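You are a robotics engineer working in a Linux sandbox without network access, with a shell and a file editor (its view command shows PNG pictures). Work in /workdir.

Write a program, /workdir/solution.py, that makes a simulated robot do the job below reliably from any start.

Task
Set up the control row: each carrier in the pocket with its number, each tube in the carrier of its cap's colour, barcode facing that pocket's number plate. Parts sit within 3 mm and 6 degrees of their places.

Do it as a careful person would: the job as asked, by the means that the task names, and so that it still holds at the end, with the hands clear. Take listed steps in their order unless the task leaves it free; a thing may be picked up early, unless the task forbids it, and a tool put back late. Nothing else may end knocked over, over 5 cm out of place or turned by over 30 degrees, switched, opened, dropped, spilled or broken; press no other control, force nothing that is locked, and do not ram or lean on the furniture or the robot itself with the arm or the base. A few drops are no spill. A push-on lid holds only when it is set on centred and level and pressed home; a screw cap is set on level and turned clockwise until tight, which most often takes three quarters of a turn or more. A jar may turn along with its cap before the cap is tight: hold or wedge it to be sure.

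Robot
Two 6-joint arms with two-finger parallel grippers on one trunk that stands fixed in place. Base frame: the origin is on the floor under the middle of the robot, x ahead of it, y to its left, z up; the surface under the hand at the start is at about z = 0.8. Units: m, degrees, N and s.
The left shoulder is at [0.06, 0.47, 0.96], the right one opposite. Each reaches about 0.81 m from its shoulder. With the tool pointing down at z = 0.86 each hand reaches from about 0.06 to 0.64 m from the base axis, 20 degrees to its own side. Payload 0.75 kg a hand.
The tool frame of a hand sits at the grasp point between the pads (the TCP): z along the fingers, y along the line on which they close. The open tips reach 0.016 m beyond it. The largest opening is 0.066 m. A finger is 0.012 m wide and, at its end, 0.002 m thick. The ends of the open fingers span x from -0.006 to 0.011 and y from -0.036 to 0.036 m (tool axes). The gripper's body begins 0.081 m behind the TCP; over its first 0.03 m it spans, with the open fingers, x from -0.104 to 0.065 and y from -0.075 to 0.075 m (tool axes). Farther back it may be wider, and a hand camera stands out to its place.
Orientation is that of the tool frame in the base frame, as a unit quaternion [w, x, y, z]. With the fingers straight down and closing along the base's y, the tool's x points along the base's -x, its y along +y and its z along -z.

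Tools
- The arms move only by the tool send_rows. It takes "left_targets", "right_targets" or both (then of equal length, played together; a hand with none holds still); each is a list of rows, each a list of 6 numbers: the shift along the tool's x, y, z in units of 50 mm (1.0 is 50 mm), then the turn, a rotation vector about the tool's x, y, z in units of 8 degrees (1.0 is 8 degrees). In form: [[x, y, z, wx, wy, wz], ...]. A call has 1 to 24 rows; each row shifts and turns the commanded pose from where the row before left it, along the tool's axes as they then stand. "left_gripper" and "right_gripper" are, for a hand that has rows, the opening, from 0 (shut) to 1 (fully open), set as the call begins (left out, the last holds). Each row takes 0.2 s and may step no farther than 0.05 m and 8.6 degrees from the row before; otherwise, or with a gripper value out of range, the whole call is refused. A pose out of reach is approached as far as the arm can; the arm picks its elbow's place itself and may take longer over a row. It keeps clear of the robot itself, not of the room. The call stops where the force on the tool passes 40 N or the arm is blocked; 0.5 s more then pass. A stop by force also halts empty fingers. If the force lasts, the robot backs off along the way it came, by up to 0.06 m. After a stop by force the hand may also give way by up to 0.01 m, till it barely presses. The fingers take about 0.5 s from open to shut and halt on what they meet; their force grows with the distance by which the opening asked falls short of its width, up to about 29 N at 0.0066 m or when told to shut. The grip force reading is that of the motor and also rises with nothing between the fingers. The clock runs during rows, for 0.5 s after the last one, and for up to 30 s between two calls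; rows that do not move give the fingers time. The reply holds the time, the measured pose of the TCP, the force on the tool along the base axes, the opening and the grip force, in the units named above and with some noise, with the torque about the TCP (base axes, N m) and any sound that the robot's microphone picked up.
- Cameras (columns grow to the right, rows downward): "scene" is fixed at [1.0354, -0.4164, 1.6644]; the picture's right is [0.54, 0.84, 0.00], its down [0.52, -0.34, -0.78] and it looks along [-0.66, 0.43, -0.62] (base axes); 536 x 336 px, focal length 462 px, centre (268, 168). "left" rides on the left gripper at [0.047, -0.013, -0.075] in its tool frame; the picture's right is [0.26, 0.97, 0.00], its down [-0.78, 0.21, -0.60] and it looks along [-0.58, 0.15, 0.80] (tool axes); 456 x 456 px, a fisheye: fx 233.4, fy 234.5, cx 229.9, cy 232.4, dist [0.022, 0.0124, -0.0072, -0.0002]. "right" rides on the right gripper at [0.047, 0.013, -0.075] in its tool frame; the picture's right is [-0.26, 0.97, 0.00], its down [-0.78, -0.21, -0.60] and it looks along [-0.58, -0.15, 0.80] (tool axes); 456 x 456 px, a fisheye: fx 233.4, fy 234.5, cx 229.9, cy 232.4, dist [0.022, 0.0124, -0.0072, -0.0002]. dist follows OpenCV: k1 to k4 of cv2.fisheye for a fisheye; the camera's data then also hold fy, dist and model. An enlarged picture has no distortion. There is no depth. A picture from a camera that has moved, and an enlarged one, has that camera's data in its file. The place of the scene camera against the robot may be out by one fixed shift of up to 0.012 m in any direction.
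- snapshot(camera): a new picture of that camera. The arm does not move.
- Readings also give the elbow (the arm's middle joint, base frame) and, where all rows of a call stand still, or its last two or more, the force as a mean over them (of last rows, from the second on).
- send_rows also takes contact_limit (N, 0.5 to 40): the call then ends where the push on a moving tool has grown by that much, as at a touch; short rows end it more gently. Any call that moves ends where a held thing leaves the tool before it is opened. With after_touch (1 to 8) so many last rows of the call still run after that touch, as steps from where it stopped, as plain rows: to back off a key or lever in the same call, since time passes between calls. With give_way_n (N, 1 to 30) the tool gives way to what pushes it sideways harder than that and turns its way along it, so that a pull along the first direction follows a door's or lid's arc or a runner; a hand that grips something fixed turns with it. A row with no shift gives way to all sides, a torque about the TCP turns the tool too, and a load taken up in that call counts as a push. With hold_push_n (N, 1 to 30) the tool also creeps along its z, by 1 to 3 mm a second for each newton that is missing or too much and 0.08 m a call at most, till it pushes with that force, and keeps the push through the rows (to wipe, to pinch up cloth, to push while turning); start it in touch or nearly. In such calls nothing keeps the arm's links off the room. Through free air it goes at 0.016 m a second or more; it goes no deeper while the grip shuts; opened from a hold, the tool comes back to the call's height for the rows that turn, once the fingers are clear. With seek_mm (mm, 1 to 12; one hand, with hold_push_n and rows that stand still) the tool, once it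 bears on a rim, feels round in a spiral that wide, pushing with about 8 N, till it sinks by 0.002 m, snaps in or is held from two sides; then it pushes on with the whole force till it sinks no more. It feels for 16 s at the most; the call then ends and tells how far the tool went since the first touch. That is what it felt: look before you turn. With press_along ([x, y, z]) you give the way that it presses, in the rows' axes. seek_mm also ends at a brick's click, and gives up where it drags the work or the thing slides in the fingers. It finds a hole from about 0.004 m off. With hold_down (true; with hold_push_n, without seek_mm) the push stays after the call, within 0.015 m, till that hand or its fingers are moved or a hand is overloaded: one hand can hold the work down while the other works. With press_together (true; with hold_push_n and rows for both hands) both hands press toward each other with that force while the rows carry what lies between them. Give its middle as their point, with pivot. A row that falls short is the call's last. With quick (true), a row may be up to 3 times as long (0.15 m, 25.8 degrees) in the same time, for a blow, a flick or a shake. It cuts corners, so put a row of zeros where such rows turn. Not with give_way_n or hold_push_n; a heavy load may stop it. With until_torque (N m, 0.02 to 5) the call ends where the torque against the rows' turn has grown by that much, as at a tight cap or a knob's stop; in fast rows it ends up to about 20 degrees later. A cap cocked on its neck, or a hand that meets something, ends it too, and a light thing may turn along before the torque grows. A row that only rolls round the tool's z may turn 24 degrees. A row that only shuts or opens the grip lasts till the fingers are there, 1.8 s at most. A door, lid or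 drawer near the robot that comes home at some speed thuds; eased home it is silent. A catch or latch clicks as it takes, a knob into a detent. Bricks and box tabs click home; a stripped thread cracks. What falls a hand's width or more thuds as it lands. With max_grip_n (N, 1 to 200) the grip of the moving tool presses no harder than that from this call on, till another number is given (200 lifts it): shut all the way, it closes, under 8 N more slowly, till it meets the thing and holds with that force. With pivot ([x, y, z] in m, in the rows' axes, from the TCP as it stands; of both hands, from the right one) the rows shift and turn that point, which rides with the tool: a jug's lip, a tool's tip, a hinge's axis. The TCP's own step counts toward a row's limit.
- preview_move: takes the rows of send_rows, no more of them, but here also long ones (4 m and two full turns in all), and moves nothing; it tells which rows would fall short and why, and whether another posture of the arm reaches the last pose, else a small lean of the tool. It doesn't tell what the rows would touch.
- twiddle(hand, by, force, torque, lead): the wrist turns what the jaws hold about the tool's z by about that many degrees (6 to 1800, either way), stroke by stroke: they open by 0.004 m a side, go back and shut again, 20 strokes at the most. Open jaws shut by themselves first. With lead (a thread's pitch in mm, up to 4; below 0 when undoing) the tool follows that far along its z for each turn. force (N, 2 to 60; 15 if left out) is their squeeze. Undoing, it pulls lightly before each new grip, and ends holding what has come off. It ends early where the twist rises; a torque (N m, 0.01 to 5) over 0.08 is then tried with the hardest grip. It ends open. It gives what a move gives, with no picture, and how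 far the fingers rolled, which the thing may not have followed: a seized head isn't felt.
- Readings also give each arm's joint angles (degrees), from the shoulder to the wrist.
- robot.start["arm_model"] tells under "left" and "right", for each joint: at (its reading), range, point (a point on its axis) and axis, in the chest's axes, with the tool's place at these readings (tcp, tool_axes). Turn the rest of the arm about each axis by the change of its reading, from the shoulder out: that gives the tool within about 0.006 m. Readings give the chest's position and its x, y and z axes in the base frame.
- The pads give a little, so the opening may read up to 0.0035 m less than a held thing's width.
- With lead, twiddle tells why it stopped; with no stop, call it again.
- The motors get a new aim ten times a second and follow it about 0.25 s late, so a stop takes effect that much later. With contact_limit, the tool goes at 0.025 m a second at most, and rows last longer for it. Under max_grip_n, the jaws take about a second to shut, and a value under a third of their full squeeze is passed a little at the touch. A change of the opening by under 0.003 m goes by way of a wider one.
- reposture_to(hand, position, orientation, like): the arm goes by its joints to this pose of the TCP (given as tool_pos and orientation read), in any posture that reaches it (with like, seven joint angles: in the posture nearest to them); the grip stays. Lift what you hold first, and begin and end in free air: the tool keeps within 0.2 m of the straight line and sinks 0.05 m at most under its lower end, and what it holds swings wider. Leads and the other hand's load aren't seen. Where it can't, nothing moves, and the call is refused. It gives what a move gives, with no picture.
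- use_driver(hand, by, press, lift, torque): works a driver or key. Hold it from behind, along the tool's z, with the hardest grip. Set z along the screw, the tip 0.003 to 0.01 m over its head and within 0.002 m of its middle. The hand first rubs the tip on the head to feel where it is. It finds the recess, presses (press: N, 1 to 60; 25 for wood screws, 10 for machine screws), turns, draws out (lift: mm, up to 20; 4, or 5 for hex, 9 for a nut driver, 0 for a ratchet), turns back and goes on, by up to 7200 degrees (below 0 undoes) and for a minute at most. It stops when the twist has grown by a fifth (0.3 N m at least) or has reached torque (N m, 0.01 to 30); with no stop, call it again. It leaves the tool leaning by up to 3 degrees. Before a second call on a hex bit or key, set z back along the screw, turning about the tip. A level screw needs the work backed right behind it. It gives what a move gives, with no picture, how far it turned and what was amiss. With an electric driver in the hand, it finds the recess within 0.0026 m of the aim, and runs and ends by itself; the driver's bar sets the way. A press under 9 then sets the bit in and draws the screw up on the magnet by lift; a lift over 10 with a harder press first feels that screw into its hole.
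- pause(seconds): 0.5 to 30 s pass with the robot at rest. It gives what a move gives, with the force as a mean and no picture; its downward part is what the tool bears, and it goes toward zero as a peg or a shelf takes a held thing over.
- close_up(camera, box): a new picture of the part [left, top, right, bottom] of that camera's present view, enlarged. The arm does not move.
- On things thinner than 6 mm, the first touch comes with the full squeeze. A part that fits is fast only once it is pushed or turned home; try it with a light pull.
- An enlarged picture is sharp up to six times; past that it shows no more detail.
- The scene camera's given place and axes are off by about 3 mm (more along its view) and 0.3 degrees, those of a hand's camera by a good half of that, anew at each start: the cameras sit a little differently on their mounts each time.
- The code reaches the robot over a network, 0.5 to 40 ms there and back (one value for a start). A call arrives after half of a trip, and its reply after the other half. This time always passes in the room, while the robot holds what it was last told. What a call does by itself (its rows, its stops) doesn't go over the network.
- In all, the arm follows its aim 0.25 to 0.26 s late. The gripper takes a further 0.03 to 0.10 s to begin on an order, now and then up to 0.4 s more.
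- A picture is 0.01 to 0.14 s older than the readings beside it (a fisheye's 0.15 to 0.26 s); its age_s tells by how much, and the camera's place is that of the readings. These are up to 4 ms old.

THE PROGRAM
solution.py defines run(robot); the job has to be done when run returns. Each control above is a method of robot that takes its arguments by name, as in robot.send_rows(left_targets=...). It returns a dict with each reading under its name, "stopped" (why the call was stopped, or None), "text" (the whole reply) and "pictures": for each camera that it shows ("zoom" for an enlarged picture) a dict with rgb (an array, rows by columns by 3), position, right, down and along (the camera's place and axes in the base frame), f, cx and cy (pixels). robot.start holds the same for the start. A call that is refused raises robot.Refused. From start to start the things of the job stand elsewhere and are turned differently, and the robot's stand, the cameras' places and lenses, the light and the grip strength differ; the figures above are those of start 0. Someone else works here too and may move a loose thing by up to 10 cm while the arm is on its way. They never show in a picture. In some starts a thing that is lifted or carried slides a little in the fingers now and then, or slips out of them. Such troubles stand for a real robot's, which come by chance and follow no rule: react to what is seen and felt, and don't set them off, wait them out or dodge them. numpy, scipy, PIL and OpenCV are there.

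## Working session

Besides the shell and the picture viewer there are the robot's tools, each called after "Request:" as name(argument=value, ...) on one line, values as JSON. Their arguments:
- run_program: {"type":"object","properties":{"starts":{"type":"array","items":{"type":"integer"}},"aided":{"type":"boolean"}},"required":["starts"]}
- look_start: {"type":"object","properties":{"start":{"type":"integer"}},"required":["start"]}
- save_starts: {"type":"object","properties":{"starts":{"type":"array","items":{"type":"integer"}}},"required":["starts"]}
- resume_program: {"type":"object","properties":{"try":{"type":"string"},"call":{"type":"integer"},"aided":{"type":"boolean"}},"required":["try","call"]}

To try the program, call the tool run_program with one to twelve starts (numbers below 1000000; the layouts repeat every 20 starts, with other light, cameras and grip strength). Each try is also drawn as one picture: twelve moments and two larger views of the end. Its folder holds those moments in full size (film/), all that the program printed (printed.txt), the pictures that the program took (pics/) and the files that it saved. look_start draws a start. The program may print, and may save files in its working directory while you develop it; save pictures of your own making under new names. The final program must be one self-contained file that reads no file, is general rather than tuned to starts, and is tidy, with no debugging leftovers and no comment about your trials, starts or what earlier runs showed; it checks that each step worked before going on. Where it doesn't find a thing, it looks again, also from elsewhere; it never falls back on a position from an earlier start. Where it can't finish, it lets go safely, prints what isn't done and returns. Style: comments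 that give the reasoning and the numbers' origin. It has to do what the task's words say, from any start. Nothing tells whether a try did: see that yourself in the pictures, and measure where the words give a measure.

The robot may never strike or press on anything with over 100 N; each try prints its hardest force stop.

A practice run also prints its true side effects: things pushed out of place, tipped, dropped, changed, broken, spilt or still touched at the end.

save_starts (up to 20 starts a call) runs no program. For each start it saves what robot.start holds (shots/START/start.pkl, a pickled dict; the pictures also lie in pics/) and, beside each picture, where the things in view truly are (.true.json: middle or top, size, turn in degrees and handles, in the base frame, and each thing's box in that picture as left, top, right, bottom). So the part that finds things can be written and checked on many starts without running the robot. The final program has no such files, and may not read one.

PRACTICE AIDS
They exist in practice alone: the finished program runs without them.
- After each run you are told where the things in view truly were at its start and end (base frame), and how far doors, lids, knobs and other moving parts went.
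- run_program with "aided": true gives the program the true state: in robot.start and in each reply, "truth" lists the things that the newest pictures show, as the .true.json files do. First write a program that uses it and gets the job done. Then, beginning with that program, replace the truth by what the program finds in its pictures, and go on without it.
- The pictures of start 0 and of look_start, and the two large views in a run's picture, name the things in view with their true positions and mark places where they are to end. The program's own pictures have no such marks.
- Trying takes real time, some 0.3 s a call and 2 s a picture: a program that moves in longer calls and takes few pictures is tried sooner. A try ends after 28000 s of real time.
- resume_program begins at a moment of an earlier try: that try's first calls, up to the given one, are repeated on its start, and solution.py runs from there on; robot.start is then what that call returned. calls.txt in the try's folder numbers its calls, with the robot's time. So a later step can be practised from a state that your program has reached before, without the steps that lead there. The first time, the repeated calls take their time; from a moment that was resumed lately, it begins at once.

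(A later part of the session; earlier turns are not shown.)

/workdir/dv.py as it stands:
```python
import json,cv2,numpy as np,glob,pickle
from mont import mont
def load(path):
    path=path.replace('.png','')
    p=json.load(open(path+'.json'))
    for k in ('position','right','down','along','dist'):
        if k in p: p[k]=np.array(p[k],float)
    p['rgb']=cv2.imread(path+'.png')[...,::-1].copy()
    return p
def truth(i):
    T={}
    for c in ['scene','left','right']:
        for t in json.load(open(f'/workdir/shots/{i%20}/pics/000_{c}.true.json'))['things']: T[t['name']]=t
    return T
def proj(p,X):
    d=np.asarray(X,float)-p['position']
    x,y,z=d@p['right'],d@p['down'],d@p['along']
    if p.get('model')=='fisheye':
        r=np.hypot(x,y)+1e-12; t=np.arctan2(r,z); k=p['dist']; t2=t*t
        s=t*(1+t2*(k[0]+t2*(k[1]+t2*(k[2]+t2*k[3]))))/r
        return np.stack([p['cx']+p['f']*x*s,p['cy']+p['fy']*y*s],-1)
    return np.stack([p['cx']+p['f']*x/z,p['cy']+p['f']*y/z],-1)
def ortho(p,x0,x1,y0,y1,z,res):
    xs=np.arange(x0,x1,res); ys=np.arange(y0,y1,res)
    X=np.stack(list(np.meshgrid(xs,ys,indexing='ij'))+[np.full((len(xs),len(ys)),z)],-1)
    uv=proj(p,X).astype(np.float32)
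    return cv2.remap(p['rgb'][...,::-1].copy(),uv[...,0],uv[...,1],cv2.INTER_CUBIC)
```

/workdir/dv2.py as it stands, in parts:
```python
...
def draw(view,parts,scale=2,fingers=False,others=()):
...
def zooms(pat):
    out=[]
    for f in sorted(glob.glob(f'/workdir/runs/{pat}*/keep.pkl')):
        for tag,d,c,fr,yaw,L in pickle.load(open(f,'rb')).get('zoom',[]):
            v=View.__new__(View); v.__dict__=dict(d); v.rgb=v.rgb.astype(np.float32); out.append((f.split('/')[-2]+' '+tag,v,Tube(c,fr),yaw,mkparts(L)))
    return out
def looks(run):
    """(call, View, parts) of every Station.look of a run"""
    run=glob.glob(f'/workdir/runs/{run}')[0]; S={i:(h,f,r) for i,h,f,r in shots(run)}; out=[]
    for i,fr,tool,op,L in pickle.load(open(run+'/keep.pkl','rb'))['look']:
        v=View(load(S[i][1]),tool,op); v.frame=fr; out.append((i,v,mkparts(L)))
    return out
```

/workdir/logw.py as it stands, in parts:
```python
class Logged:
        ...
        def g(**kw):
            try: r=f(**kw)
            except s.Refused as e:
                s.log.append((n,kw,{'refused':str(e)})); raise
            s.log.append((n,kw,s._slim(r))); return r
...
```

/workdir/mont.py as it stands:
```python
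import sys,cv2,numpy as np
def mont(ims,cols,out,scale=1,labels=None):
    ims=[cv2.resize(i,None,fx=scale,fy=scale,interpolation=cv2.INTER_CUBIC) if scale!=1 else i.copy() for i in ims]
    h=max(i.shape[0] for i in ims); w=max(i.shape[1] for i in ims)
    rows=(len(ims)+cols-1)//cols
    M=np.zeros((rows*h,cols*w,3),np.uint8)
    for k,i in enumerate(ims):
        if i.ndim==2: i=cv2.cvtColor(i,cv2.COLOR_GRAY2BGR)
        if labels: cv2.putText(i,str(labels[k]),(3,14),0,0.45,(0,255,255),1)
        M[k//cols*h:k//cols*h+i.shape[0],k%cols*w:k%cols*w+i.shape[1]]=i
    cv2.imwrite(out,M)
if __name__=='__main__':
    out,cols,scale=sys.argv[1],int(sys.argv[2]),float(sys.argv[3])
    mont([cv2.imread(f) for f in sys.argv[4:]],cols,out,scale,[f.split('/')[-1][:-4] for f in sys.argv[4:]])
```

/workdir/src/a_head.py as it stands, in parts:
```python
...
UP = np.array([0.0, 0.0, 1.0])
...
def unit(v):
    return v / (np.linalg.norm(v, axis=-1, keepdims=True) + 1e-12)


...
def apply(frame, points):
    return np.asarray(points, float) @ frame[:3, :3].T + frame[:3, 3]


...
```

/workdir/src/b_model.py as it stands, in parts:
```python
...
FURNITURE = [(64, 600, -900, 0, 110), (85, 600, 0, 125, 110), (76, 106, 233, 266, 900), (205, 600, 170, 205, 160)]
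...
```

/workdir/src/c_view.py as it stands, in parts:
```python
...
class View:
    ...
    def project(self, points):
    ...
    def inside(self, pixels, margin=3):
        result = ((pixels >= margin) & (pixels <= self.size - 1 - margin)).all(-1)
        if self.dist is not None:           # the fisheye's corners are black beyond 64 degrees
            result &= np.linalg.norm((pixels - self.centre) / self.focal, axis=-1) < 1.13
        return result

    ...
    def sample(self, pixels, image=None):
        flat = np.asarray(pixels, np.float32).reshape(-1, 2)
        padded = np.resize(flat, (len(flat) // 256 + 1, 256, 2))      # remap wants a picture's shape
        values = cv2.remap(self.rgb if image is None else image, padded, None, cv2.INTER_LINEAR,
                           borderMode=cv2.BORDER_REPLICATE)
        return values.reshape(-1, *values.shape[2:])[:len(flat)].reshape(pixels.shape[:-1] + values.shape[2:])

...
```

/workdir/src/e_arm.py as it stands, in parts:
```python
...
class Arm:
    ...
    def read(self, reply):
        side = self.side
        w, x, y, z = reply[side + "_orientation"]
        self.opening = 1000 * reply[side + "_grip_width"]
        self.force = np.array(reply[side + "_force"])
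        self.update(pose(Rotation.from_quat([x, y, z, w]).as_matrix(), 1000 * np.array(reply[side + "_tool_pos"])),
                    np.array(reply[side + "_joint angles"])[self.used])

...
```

```bash
cd /workdir; python3 - <<'E'
exec(open('/workdir/dv2.py').read())
# liquid radius from held close-ups, truth-consistent frames
Z=[z for z in zooms('013_start[35]') if 'held' in z[0]]; prof=[]
xs=np.arange(-8,8.01,.05)
for tag,v,t,yaw,others in Z[::4]:
    e=apply(np.linalg.inv(t.frame),v.eye); side=unit(np.cross(UP,e*[1,1,0]))
    P=apply(t.frame,xs[:,None]*side+UP*17); px=v.project(P)
    if not v.inside(px).all(): continue
    c=v.sample(px); a=c[:,0]-c[:,2]; g=np.gradient(cv2.GaussianBlur(a[:,None],(0,0),2)[:,0]); l,r=xs[g.argmax()],xs[g.argmin()]
    print(tag,round((r-l)/2,2),round((r+l)/2,2),c[160],c[5])
ims=[]
def boxpts(b,zt=300):
    x0,x1,y0,y1,t=b; t=min(t,zt); C=[(x0,y0),(x1,y0),(x1,y1),(x0,y1)]
    return np.vstack([np.linspace((*c,0),(*c,t),40) for c in C]+[np.linspace((*a,t),(*b,t),60) for a,b in zip(C,C[1:]+C[:1])])
for run,calls in(('013_start2',(62,)),('013_start4',(12,14)),('013_start1',(12,))):
  for i,v,P in looks(run):
    if i in calls or (run=='013_start1' and i in(13,14,15)):
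        im=draw(v,None,1.7)
        for b in FURNITURE+[(-225,-224,-400,400,0),(-62,45,-150,150,4.6)]:
            for u in v.project(boxpts(b)):
                if v.inside(u): cv2.circle(im,tuple((u*1.7).astype(int)),1,(0,255,255),-1)
        ims.append(im)
print(len(ims)); cv2.imwrite('v/a.png',np.hstack(ims[:2]))
E
```

```text
013_start3 178 held 5.45 -0.25 [114.49  79.9   64.71] [133.14  86.09 175.59]
013_start3 220 held 5.5 -1.25 [98.45 61.84 41.  ] [ 99.95  71.39 160.89]
013_start3 257 held 5.47 -1.68 [94.1 62.1 44.1] [124.09  96.56 143.19]
013_start3 301 held 5.47 -1.73 [105.36  70.3   44.14] [121.    90.96 174.52]
013_start5 191 held 5.47 -1.48 [126.56  88.12  61.56] [118.18  77.21 148.08]
013_start5 242 held 5.55 -0.9 [104.91  65.82  39.95] [117.16  89.23 182.53]
013_start5 281 held 5.45 -0.85 [120.62  78.69  44.62] [131.92  97.92 208.92]
013_start5 329 held 5.55 -0.25 [101.39  68.32  42.  ] [144.29 112.27 166.03]
3
```

View /workdir/v/a.png

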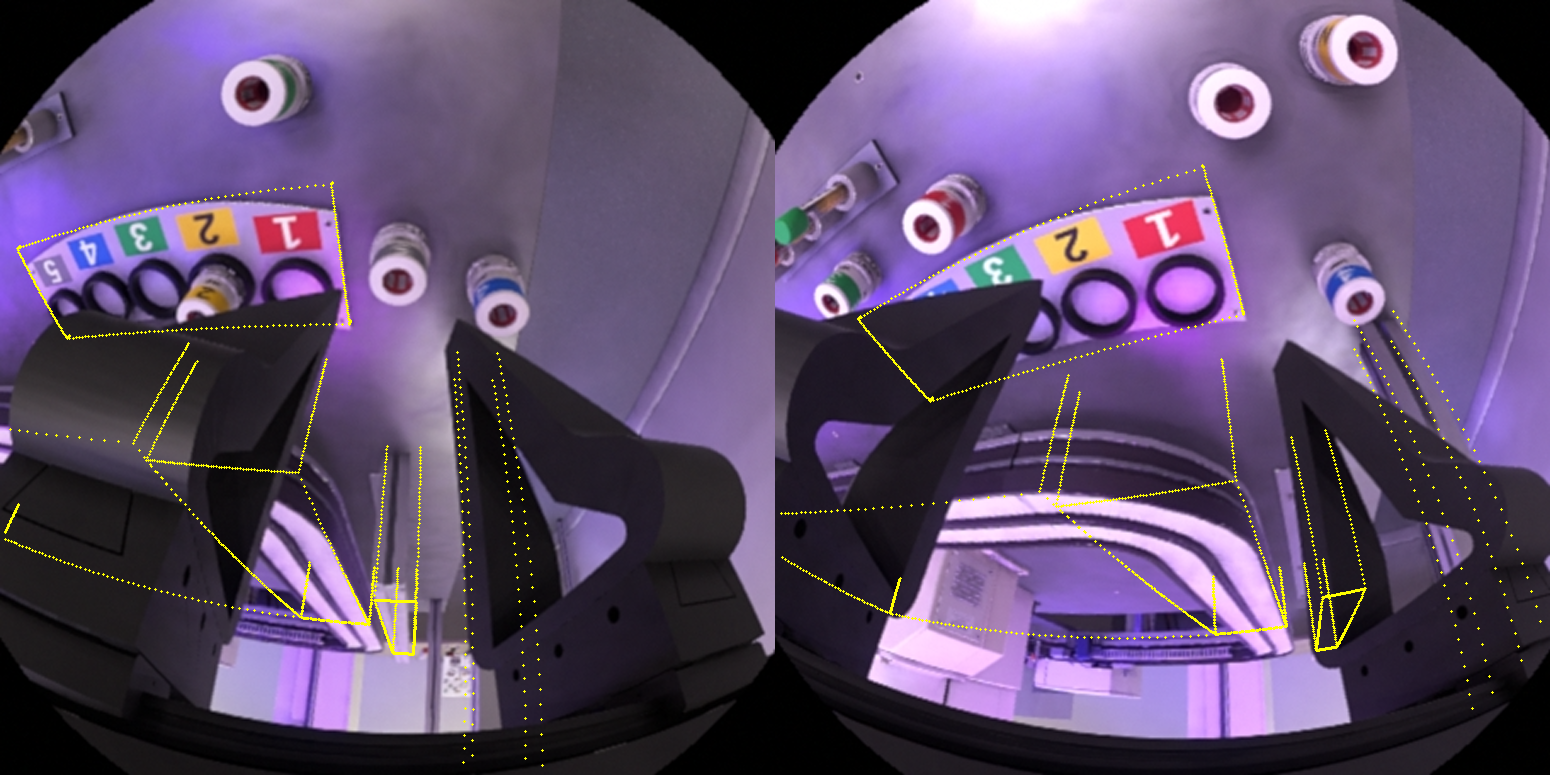

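```bash
cd /workdir && ls && wc -l src/* && cat build.py ed.py n.sh && cat src/a_head.py src/b_model.py
```

```text
build.py
bundle.py
devtail.py
dv.py
dv2.py
ed.py
lib0.py
logw.py
mont.py
n.sh
p1.py
p2.py
p3.py
p4.py
pics
runs
shots
solution.py
src
src_ctx2
start0
survey.py
t_strain.py
t_views.py
t_z.py
t_z2.py
t_z3.py
t_z4.py
t_z5.py
t_z6.py
t_z7.py
v
  102 src/a_head.py
  236 src/b_model.py
  213 src/c_view.py
  138 src/d_find.py
   31 src/d_label.py
  251 src/e_arm.py
  170 src/f_station.py
   92 src/g_plan.py
  222 src/h_job.py
 1455 total
"""python3 build.py [final | probe.py]"""
import sys,glob,re
arg=sys.argv[1] if len(sys.argv)>1 else ''
t=''.join(open(f).read() for f in sorted(glob.glob('/workdir/src/[a-y]_*.py')))
if arg=='final':
    t=''.join(l for l in t.splitlines(True) if not l.rstrip().endswith('#D')).rstrip()+'\n'
else:
    t+='\n'+open('/workdir/logw.py').read()+open('/workdir/devtail.py').read()
    if arg: t+='\n'+open(arg).read()
open('/workdir/solution.py','w').write(t); compile(t,'s','exec'); print(len(t.splitlines()),'lines')
def sub(f,a,b,n=1):
    f='/workdir/src/'+f if not f.startswith('/') else f
    t=open(f).read(); assert t.count(a)>=1,(f,a); assert n==0 or t.count(a)==n,(f,a,t.count(a)); open(f,'w').write(t.replace(a,b))
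def between(f,a,b,new):
    """replace from a up to (not including) b; b=None -> to the end"""
    f='/workdir/src/'+f; t=open(f).read(); assert t.count(a)==1,(f,a,t.count(a)); i=t.index(a); j=len(t) if b is None else t.index(b,i+1)
    open(f,'w').write(t[:i]+new+t[j:])
#!/bin/bash
# n.sh RUN [grep pattern] [from call] [to call]
d=$(ls -d /workdir/runs/*$1* | tail -1); cat $d/printed.txt | tail -15
grep -E "${2:-.}" $d/notes.txt | awk -v a=${3:-0} -v b=${4:-99999} '$1>=a && $1<=b' | sed 's/  */ /g; s/\[ /[/g' | cut -c1-${W:-190}
"""Set up the control row: carriers into their pockets, tubes into their carriers, barcodes to the plates.

The arms' readings are off by millimetres and degrees, and the pockets leave half a millimetre. So the
program fits models of the parts to the edges in its pictures, learns each arm's errors from these
fits, and looks again before and after everything that it does.

Lengths are in mm, angles in degrees and poses are 4x4 matrices. Unless a name says otherwise, they are
given in the row's frame: on the table under pocket 3, x from the number plates to the pockets, z up.
"""
import itertools

import cv2
import numpy as np
from scipy.linalg import block_diag
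from scipy.spatial import ConvexHull
from scipy.spatial.transform import Rotation

UP = np.array([0.0, 0.0, 1.0])
TABLE = 800.0           # the table's height in the base frame, as the task gives it


class Trouble(Exception):
    """A step did not work out; the hand is to be made safe and the step thought over."""


# ---------------------------------------------------------------- small geometry

def unit(v):
    return v / (np.linalg.norm(v, axis=-1, keepdims=True) + 1e-12)


def turn(vector):
    """Rotation matrix of a rotation vector in degrees."""
    return Rotation.from_rotvec(np.radians(vector)).as_matrix()


def turn_of(matrix):
    return np.degrees(Rotation.from_matrix(matrix).as_rotvec())


def pose(rotation=np.eye(3), position=(0, 0, 0)):
    result = np.eye(4)
    result[:3, :3], result[:3, 3] = rotation, position
    return result


def given_pose(axes, position_m):
    """A pose from the robot's rounded axes and its position in metres."""
    return pose(Rotation.from_matrix(np.array(axes, float).T).as_matrix(), 1000 * np.asarray(position_m, float))


def apply(frame, points):
    return np.asarray(points, float) @ frame[:3, :3].T + frame[:3, 3]


def motion(step, centre):
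    """The rigid motion that turns by step[3:] about centre and then shifts by step[:3]."""
    rotation = turn(step[3:])
    return pose(rotation, centre - rotation @ centre + step[:3])


def lever(offset):
    """Matrix that turns a small shift and turn at one point into those at a point offset from it."""
    result = np.eye(6)
    result[:3, 3:] = np.radians(np.cross(np.eye(3), offset)).T
    return result


def gap(start, end):
    """Shift and turn that lead from one pose to another."""
    return np.r_[end[:3, 3] - start[:3, 3], turn_of(end[:3, :3] @ start[:3, :3].T)]


def moved(frame, step):
    return motion(np.asarray(step, float), frame[:3, 3]) @ frame


def raised(frame, height):
    return moved(frame, [0, 0, height, 0, 0, 0])


def wrap(angle):
    return (angle + 180.0) % 360.0 - 180.0


def bearing(vector):
    return np.degrees(np.arctan2(vector[1], vector[0]))


def angle_between(first, second):
    return np.degrees(np.arccos(np.clip((unit(first) * unit(second)).sum(-1), -1, 1)))


def tool_axes(heading, tilt):
    """Fingers down, leaning by tilt towards heading; the jaws' line stays level."""
    return turn([0, 0, heading]) @ turn([0, 180 - tilt, 0])


def heading_of(tool):
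    return wrap(bearing(tool[:3, 1]) - 90)



# ---------------------------------------------------------------- the parts, measured in close-ups

COLOURS = ("red", "yellow", "green", "blue", "grey")      # numbers 1 to 5, on bands and plates alike

# Colour mixes in which a feature is brighter than what surrounds it, even under violet light.
MIXES = {"red": (1, -.6, -.4), "yellow": (.5, .5, -1), "green": (-.6, 1, -.4), "blue": (-1, .6, .4),
         "grey": (-.3, -.5, -.2), "dark": (-.4, -.3, -.3), "white": (.15, .7, .15), "hole": (0, -.7, -.3),
         "any": (.3, .5, .2)}
MIX_NAMES = list(MIXES)
HUES = {"red": 8, "yellow": -80, "green": -147, "blue": 125}      # angles of (log red/green, log blue/green)

POCKETS = dict(zip(COLOURS, [(12, 116), (3, 58), (0, 0), (3, -58), (12, -116)]))
CUPS = (-66, -22, 22, 66)       # along the rack
PLATE_X = -44.0         # a number plate's middle, from its pocket's
POCKET_FLOOR = 4.3      # heights over the table
POCKET_RIM = 14.0
RACK_FLOOR = 5.0
# What stands fixed round the row, as from and to x, from and to y, and height: the conveyor, the frame's tall
# post and its side rail. The robot's own deck is given in the base frame.
FURNITURE = [(64, 600, -900, 0, 110), (85, 600, 0, 125, 110), (76, 106, 233, 266, 900), (205, 600, 170, 205, 160)]
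DECK = (-300, 178, -620, 620, 832)
WORK_AREA = [(-250, 75), (-420, 300)]       # the table between its front edge and the conveyor


class Part:
    """A round part; its frame stands at the middle of its foot with z along its axis.

    rims:   circles that show as edges: radius, height, the normals of the two faces that meet there
            (0 outward, 90 up), whether it is an outline or a painted edge, the colour mix, and the way
            (again 0 outward, 90 up) in which that mix falls.
    walls:  cylinder walls whose two outlines show: radius, from and to height, colour mix.
    solids: hollow cylinders that hide what is behind them: inner and outer radius, from and to height.
    """
    rims = walls = solids = ()
    GRIP_HEIGHT = WIDTH = HEIGHT = 0.0      # the width is that at the top

    def __init__(self, colour, frame):
        self.colour, self.frame = colour, frame
        self.count = self.support = 0       # how many of its edges the last picture should show, and the share found
        self.seat = None                    # the pocket, cup or carrier that it stands in

    @property
    def foot(self):
        return self.frame[:3, 3]

    @property
    def axis(self):
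        return self.frame[:3, 2]

    @property
    def lean(self):
        return np.degrees(np.arccos(min(self.axis[2], 1.0)))

    @property
    def grip_point(self):
        return self.foot + self.GRIP_HEIGHT * self.axis

    def __str__(self):
        return f"{self.colour or 'unread'} {type(self).__name__.lower()}"

    def edges(self, eye):
        """Rows of point, tangent, falling direction and mix for the edges that face the eye."""
        eye = apply(np.linalg.inv(self.frame), eye)
        rows = self.local_edges(eye)
        rotation = self.frame[:3, :3].T
        return np.c_[apply(self.frame, rows[:, :3]), rows[:, 3:6] @ rotation, rows[:, 6:9] @ rotation, rows[:, 9]]

    def local_edges(self, eye):
        rows = []
        for radius, height, first, second, outline, mix, falls in self.rims:
            angles = np.linspace(0, 2 * np.pi, int(radius * 1.2 + 16), endpoint=False)
            out = np.c_[np.cos(angles), np.sin(angles), 0 * angles]
            points = out * radius + UP * height
            sight = unit(eye - points)
            one, two, fall = (out * np.cos(a) + UP * np.sin(a) for a in np.radians([first, second, falls]))
            one, two = (one * sight).sum(1), (two * sight).sum(1)
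            shows = one * two < 0 if outline else np.minimum(one, two) > 0.15
            rows.append(edge_rows(points, np.cross(UP, out), fall, mix)[shows])
        distance = np.hypot(*eye[:2])
        for radius, low, high, mix in self.walls:
            if distance > 0.25 * abs(eye[2] - high) + radius:
                for side in (-1, 1):
                    angle = np.arctan2(eye[1], eye[0]) + side * np.arccos(radius / distance)
                    out = np.array([np.cos(angle), np.sin(angle), 0])
                    heights = np.linspace(low, high, int((high - low) / 2.5) + 2)
                    rows.append(edge_rows(out * radius + UP * heights[:, None], UP, out, mix))
        return np.vstack(rows)


def edge_rows(points, tangent, fall, mix):
    ones = np.ones((len(points), 1))
    return np.c_[points, ones * tangent, ones * fall, ones * MIX_NAMES.index(mix)]


class Pocket(Part):
    """A black ring with a chamfered bore, and its number plate."""
    FLOOR, RIM = POCKET_FLOOR, POCKET_RIM
    WIDTH, HEIGHT = 52.0, RIM
    rims = [(25.9, POCKET_RIM, 0, 90, True, "dark", 0), (25.9, POCKET_FLOOR, 0, 90, False, "dark", 0),
            (19.55, POCKET_FLOOR, 180, 90, False, "dark", 180), (20.8, POCKET_RIM, 150, 90, True, "dark", 180),
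            (19.55, 11.4, 150, 180, True, "dark", 180)]
    solids = [(19.5, 26, 0, 10), (21.5, 26, 10, 14.3)]

    def local_edges(self, eye):
        corners = np.array([[PLATE_X + 13.85 * x, 21.85 * y, 4.6] for x, y in ((1, 1), (-1, 1), (-1, -1), (1, -1), (1, 1))])
        shares = np.array([.07, .17, .27, .73, .83, .93])[:, None]      # the digit nearly touches the middle
        rows = [super().local_edges(eye)]
        for start, end in zip(corners, corners[1:]):
            along = unit(end - start)
            rows.append(edge_rows(start + (end - start) * shares, along, np.cross(along, UP), self.colour))
        return np.vstack(rows)


class Cup(Part):
    """One of the rack's steel cups. Its edges are too faint to fit, but it hides things and is in the way."""
    FLOOR, RIM = RACK_FLOOR, 30.6
    WIDTH, HEIGHT = 24.8, RIM
    solids = [(7.9, 12.4, 0, RIM)]

    def __init__(self, place):
        super().__init__("rack", pose(position=(*place[:2], 0)))


class Carrier(Part):
    """A white body with a wider foot, a coloured band and a bore. Its colour is None till the band is read."""
    GRIP_HEIGHT, WIDTH, HEIGHT = 35.0, 32.6, 46.0
    FLOOR, RIM = 18.0, 46.0
    BEST_TILT = 12.0
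    solids = [(8.7, 16.3, 16, 46), (0, 19, 0, 16)]

    @property
    def rims(self):
        top = [(16.27, 45.4, 0, 90, True, "white", 0), (8.85, 45.7, 90, 90, False, "hole", 0)]
        band = [(16.27, 42.7, 0, 0, False, self.colour, 90), (16.27, 28.15, 0, 0, False, self.colour, -90)]
        return top + band if self.colour else top

    @property
    def walls(self):
        return [(16.27, 30, 41, self.colour)] if self.colour in COLOURS[:4] else []


class Tube(Part):
    """A glass tube with a coloured cap. Its frame's x points through the middle of its barcode label."""
    GRIP_HEIGHT, WIDTH, HEIGHT = 73.0, 16.5, 80.0
    BEST_TILT = 26.0
    solids = [(0, 8.25, 65, 77), (0, 7.4, 77, 79), (0, 6.5, 0, 65)]

    def __init__(self, colour, frame):
        super().__init__(colour, frame)
        self.read = False       # whether the frame's x is measured, and not just a guess

    @property
    def swivel(self):
        """The turn that makes the barcode face the number plate."""
        return wrap(180 - bearing(self.frame[:3, 0]))

    @property
    def rims(self):
        return [(7.4, 79.7, 30, 90, True, self.colour, 45), (8.17, 64.9, 0, -90, True, self.colour, -45)]

    @property
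    def walls(self):
        return [(8.25, 66.5, 77.5, self.colour)]


class Label(Tube):
    """A tube with the edges on its label, which only a close-up shows. Angles count from the label's middle."""
    RADIUS, LOW, HIGH = 6.5, 30.8, 62.8
    SIDES, BARS, TEXT = (-72.0, 72.0), (-51.8, 25.9), (33.0, 58.0)

    def local_edges(self, eye):
        def outward(angles):
            return np.c_[np.cos(np.radians(angles)), np.sin(np.radians(angles)), 0 * angles]

        rows, facing = [super().local_edges(eye)], bearing(eye)
        heights = np.linspace(self.LOW + 3.5, self.HIGH - 2.5, 30)[:, None]
        for angles, mix, every in ((self.BARS, "dark", 1), (self.SIDES, "any", 3)):
            for angle, side in zip(angles, (-1, 1)):
                if abs(wrap(angle - facing)) < 62:      # farther round, the label is seen too flatly
                    out = outward(np.array([angle]))
                    rows.append(edge_rows(out * self.RADIUS + UP * heights[::every], UP, side * np.cross(UP, out), mix))
        angles = np.linspace(-65, 65, 12)
        out = outward(angles[abs(wrap(angles - facing)) < 55])
        rows.append(edge_rows(out * self.RADIUS + UP * self.LOW, np.cross(UP, out), -UP, "any"))
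        return np.vstack(rows)


# ---------------------------------------------------------------- the hand, measured in pictures of it

FULL_OPENING = 66.0
GRIP = np.array([2.5, 0.0, 8.0])        # the middle of the pads, in the tool frame

# One finger's hull in the tool frame, as sections: z, from and to x, and from and to y beyond the half opening.
FINGER = [(15.5, -2.4, 7.5, 0, 2.4), (-32, -19.5, 17, 4.7, 23), (-45, -24, 32, 6, 26), (-58, -24, 31, 7, 27),
          (-80, -20, 20, 8, 27)]


def finger_corners(opening, side):
    return np.array([[x, side * (opening / 2 + y), z] for z, x0, x1, y0, y1 in FINGER for x in (x0, x1) for y in (y0, y1)])


def box_points(low, high, pitch=12.0):
    sides = [np.linspace(a, b, int((b - a) / pitch) + 2) for a, b in zip(low, high)]
    points = np.array(list(itertools.product(*sides)))
    return points[((points == low) | (points == high)).any(1)]


def hand_points(opening, camera):
    """Points on the fingers, their rail, the camera and the bracket across from it, in the tool frame."""
    points = [box_points((-32, -76, -100), (32, 76, -81)), box_points(camera - 18, camera + 18),
              box_points((-106, -30, -125), (-32, 30, -92), 16.0)]
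    for side in (-1, 1):
        sections = finger_corners(opening, side).reshape(-1, 4, 3)
        points += [np.linspace(a, b, 9 if k == 0 else 3).reshape(-1, 3) for k, (a, b) in enumerate(zip(sections, sections[1:]))]
    return np.vstack(points)


class Fingers(Part):
    """The outlines of the fingers' last 36 mm as the hand's camera sees them; the frame is the tool's."""

    def __init__(self, frame, opening):
        super().__init__(None, frame)
        self.opening = opening

    def local_edges(self, eye):
        rows = []
        for side in (-1, 1):
            tip, root = finger_corners(self.opening, side).reshape(-1, 4, 3)[:2]
            for corner, fall in ((0, [-1, 0, 0]), (3, [0, side, 0])):
                along = root[corner] - tip[corner]
                rows.append(edge_rows(tip[corner] + np.linspace(0.04, 0.75, 14)[:, None] * along, unit(along), fall, "dark"))
            rows.append(edge_rows(tip[0] + np.linspace(0.2, 0.8, 6)[:, None] * (tip[2] - tip[0]), [1, 0, 0], UP, "dark"))
        return np.vstack(rows)
```

```bash
cd /workdir && cat src/c_view.py
```

```text
# ---------------------------------------------------------------- pictures

FIXED = np.eye(6) * 1e-8        # the doubt of a camera that is not to move in a fit


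class View:
    """A picture with its camera. For a hand's camera, tool is the TCP's pose, which moves with it."""

    def __init__(self, picture, tool=None, opening=0.0):
        self.rgb = np.asarray(picture["rgb"], np.float32)
        self.frame = given_pose([picture["right"], picture["down"], picture["along"]], picture["position"])
        self.focal = np.array([picture["f"], picture.get("fy", picture["f"])])
        self.centre = np.array([picture["cx"], picture["cy"]])
        self.dist = picture["dist"] if picture.get("model") == "fisheye" else None
        self.size = np.array(self.rgb.shape[1::-1])
        self.tool, self.opening = tool, opening

    @property
    def eye(self):
        return self.frame[:3, 3]

    @property
    def anchor(self):
        """The pose that the camera's errors are counted at."""
        return self.frame if self.tool is None else self.tool

    def shift(self, change):
        self.frame = change @ self.frame
        if self.tool is not None:
            self.tool = change @ self.tool

    def project(self, points):
        local = (points - self.eye) @ self.frame[:3, :3]
        if self.dist is None:
            return self.centre + self.focal * local[..., :2] / np.maximum(local[..., 2:], 1.0)
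        radius = np.hypot(local[..., :1], local[..., 1:2]) + 1e-9
        angle = np.arctan2(radius, local[..., 2:])
        bend = np.polyval([*self.dist[::-1], 1], np.minimum(angle, 1.5) ** 2)
        return self.centre + self.focal * local[..., :2] * angle * bend / radius

    def inside(self, pixels, margin=3):
        result = ((pixels >= margin) & (pixels <= self.size - 1 - margin)).all(-1)
        if self.dist is not None:           # the fisheye's corners are black beyond 64 degrees
            result &= np.linalg.norm((pixels - self.centre) / self.focal, axis=-1) < 1.13
        return result

    def enlarged(self, robot, camera, points):
        """A close-up of these points from the same place, or None if too few of them are in the picture."""
        pixels = self.project(points)
        pixels = pixels[self.inside(pixels)]
        if len(pixels) < len(points) / 2:
            return None
        middle = (pixels.min(0) + pixels.max(0)) / 2
        half = np.maximum(np.ptp(pixels, axis=0) / 2, self.size / 12)       # it is sharp up to six times
        box = np.r_[np.maximum(middle - half, 0), np.minimum(middle + half, self.size)]
        view = View(robot.close_up(camera=camera, box=box.tolist())["pictures"]["zoom"], self.tool, self.opening)
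        view.frame = self.frame
        return view

    def sample(self, pixels, image=None):
        flat = np.asarray(pixels, np.float32).reshape(-1, 2)
        padded = np.resize(flat, (len(flat) // 256 + 1, 256, 2))      # remap wants a picture's shape
        values = cv2.remap(self.rgb if image is None else image, padded, None, cv2.INTER_LINEAR,
                           borderMode=cv2.BORDER_REPLICATE)
        return values.reshape(-1, *values.shape[2:])[:len(flat)].reshape(pixels.shape[:-1] + values.shape[2:])

    def hidden(self, points, parts, owners=None, margin=1.0):
        """Which points lie behind a part or a finger. A part hides its own points with a negative margin."""
        result = np.zeros(len(points), bool)
        for index, part in enumerate(parts):
            start, end = (apply(np.linalg.inv(part.frame), p) for p in (points, self.eye))
            ray = end - start
            grow = margin if owners is None else np.where(owners == index, -0.6, margin)
            rise = np.where(abs(ray[:, 2]) < 1e-6, 1e-6, ray[:, 2])
            nearest = -(start[:, :2] * ray[:, :2]).sum(1) / ((ray[:, :2] ** 2).sum(1) + 1e-9)
            for inner, outer, low, high in part.solids:
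                a, b = np.sort(np.clip([(low - grow - start[:, 2]) / rise, (high + grow - start[:, 2]) / rise], 0, 1), 0)
                reach = np.linalg.norm(start[:, :2] + ray[:, :2] * np.array([a, b, np.clip(nearest, a, b)])[..., None], axis=2)
                result |= (b > a) & (reach[2] < outer + grow) & (reach[:2].max(0) > inner - grow)
        if self.tool is not None:
            start, end = (apply(np.linalg.inv(self.tool), p) for p in (points, self.eye))
            for side in (-1, 1):
                planes = ConvexHull(finger_corners(self.opening, side)).equations
                depth = start @ planes[:, :3].T + planes[:, 3] - 1.5        # the camera's mount is known to 1.5 mm
                rate = (end - start) @ planes[:, :3].T
                meets = -depth / np.where(abs(rate) < 1e-9, 1e-9, rate)
                enter = np.where(rate < 0, meets, 0).max(1, initial=0)
                result |= enter < np.where(rate >= 0, meets, 1).min(1, initial=1)
        return result


class Outline:
    """The edges of some parts that a view should show."""

    def __init__(self, view, parts, others=()):
        rows = [part.edges(view.eye) for part in parts]
        owner = np.repeat(np.arange(len(parts)), [len(r) for r in rows])
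        rows = np.vstack(rows)
        keep = view.inside(view.project(rows[:, :3]))
        keep[keep] = ~view.hidden(rows[keep, :3], [*parts, *others], owner[keep])
        rows, self.owner = rows[keep], owner[keep]
        self.view, self.points, self.mix = view, rows[:, :3], rows[:, 9].astype(int)
        self.pixels = view.project(self.points)
        along = view.project(self.points + 0.1 * rows[:, 3:6]) - self.pixels
        fall = view.project(self.points + 0.1 * rows[:, 6:9]) - self.pixels
        self.normal = unit(along[:, ::-1] * [1, -1])
        self.normal *= np.sign((self.normal * fall).sum(1, keepdims=True))
        self.weights = np.array(list(MIXES.values()), np.float32)[self.mix]
        self.signless = self.mix == MIX_NAMES.index("any")

    def contrast(self, pixels, span, image=None):
        """How much each edge's mix falls across these pixels (leading axes are free)."""
        drop = self.view.sample(pixels - span * self.normal, image) - self.view.sample(pixels + span * self.normal, image)
        drop = (drop * self.weights).sum(-1)
        return np.where(self.signless, 0.6 * abs(drop), drop)

    def search(self, radius):
        """For each edge, how far along its normal the picture has it (pixels), and how strong it is there."""
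        offsets = np.arange(-radius - 0.5, radius + 0.51, 0.5)
        drop = self.contrast(self.pixels + offsets[:, None, None] * self.normal, 0.9)
        peak = (drop[1:-1] >= drop[:-2]) & (drop[1:-1] > drop[2:])
        nearness = np.exp(-0.5 * (offsets[1:-1, None] / radius) ** 2)
        best = np.where(peak, drop[1:-1] * nearness, 0).argmax(0)
        each = np.arange(len(best))
        before, top, after = (drop[best + k, each] for k in range(3))
        fine = 0.25 * (before - after) / np.minimum(before - 2 * top + after, -1e-3)
        return offsets[best + 1] + np.clip(fine, -0.5, 0.5), np.where(peak[best, each], top, 0)


def deviations(slack):
    """A part's slack, given as sideways, up, lean and, for a label, turn, as those of a shift and a turn."""
    return np.array([*slack, 0.01])[[0, 0, 1, 2, 2, 3]]


def rough_align(view, parts, doubt, others=()):
    """Move the camera within its doubt (a covariance) to where the parts' edges meet the most contrast."""
    outline = Outline(view, parts, others)
    if len(outline.points) < 20:
        return
    random = np.random.default_rng(0)
    centre, mean, cover = view.anchor[:3, 3], np.zeros(6), doubt
    for span in (6.0, 4.5, 3.5, 2.5, 2.0):
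        image = cv2.GaussianBlur(view.rgb, (0, 0), span / 2.5)
        steps = random.multivariate_normal(mean, cover, 400)
        points = (outline.points - centre - steps[:, None, :3]) @ turn(steps[:, 3:]) + centre
        score = np.tanh(outline.contrast(view.project(points), span / 1.5, image) / 50).sum(1)
        best = steps[np.argsort(2 * (steps @ np.linalg.inv(doubt) * steps).sum(1) - score)[:30]]
        mean, cover = best.mean(0), 1.5 * np.cov(best.T) + 0.08 ** 2 * doubt
    view.shift(motion(mean, centre))


def rough_place(view, part, slack, others=()):
    """The same search for one part that is unsure by slack, before a known camera."""
    arm = lever(view.anchor[:3, 3] - part.grip_point)
    before = view.frame
    rough_align(view, [part], arm @ np.diag(deviations(slack)) ** 2 @ arm.T, others)
    change = before @ np.linalg.inv(view.frame)
    view.shift(change)
    part.frame = change @ part.frame


def refine(view, parts, doubt, free, held=None, others=(), radii=(5, 3, 2, 1.5), prior=None):
    """Fit the camera and the free parts to the picture's edges, by robust least squares.

    doubt:  the covariance of the view's anchor about prior (about where it stands if left out).
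    free:   for each part that may move, its slack.
    held:   the part that rides with the camera.
    others: parts that only hide.
    Leaves in each part the share of its edges that were found; returns the anchor's new covariance.
    """
    movers = [part for part in parts if part in free]
    belief = block_diag(np.linalg.inv(doubt), *(np.diag(deviations(free[part]) ** -2.0) for part in movers))
    total = np.zeros(len(belief))
    total[:6] = gap(view.anchor if prior is None else prior, view.anchor)
    normal_matrix = belief
    for part in parts:
        part.count = part.support = 0
    for radius in radii:
        outline = Outline(view, parts, others)
        if len(outline.points) < 8:
            break
        offset, strength = outline.search(radius)
        points, centre = outline.points, view.anchor[:3, 3]
        slope = np.stack([((view.project(points + 0.05 * e) - outline.pixels) * outline.normal).sum(1) / 0.05
                          for e in np.eye(3)], 1)
        rides = np.array([part is held for part in parts])[outline.owner, None]
        pivots = [part.grip_point for part in movers]
        blocks = [-np.c_[slope, np.radians(np.cross(points - centre, slope))] * ~rides]
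        for part, pivot in zip(movers, pivots):
            own = (outline.owner == parts.index(part))[:, None]
            blocks.append(np.c_[slope, np.radians(np.cross(points - pivot, slope))] * own)
        jacobian = np.hstack(blocks)
        trust = np.clip((strength - 5) / 25, 0, 1) / 0.6 ** 2         # a clear edge is good to 0.6 pixels
        step = np.zeros(len(belief))
        for scale in np.geomspace(radius, max(0.45, radius / 5), 5):
            weight = trust / (1 + ((offset - jacobian @ step) / scale) ** 2) ** 2
            normal_matrix = jacobian.T @ (jacobian * weight[:, None]) + belief
            step = np.linalg.solve(normal_matrix, jacobian.T @ (weight * offset) - belief @ total)
        total += step
        for k, (part, pivot) in enumerate(zip(movers, pivots), 1):
            part.frame = motion(step[6 * k:6 * k + 6], pivot) @ part.frame
        change = motion(step[:6], centre)
        view.shift(change)
        if held is not None:
            held.frame = change @ held.frame
        found = (abs(offset - jacobian @ step) < 0.6 * radius) & (strength > 8)
        for index, part in enumerate(parts):
            own = outline.owner == index
            part.count, part.support = own.sum(), found[own].sum() / max(own.sum(), 1)
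    return np.linalg.inv(normal_matrix)[:6, :6]
```

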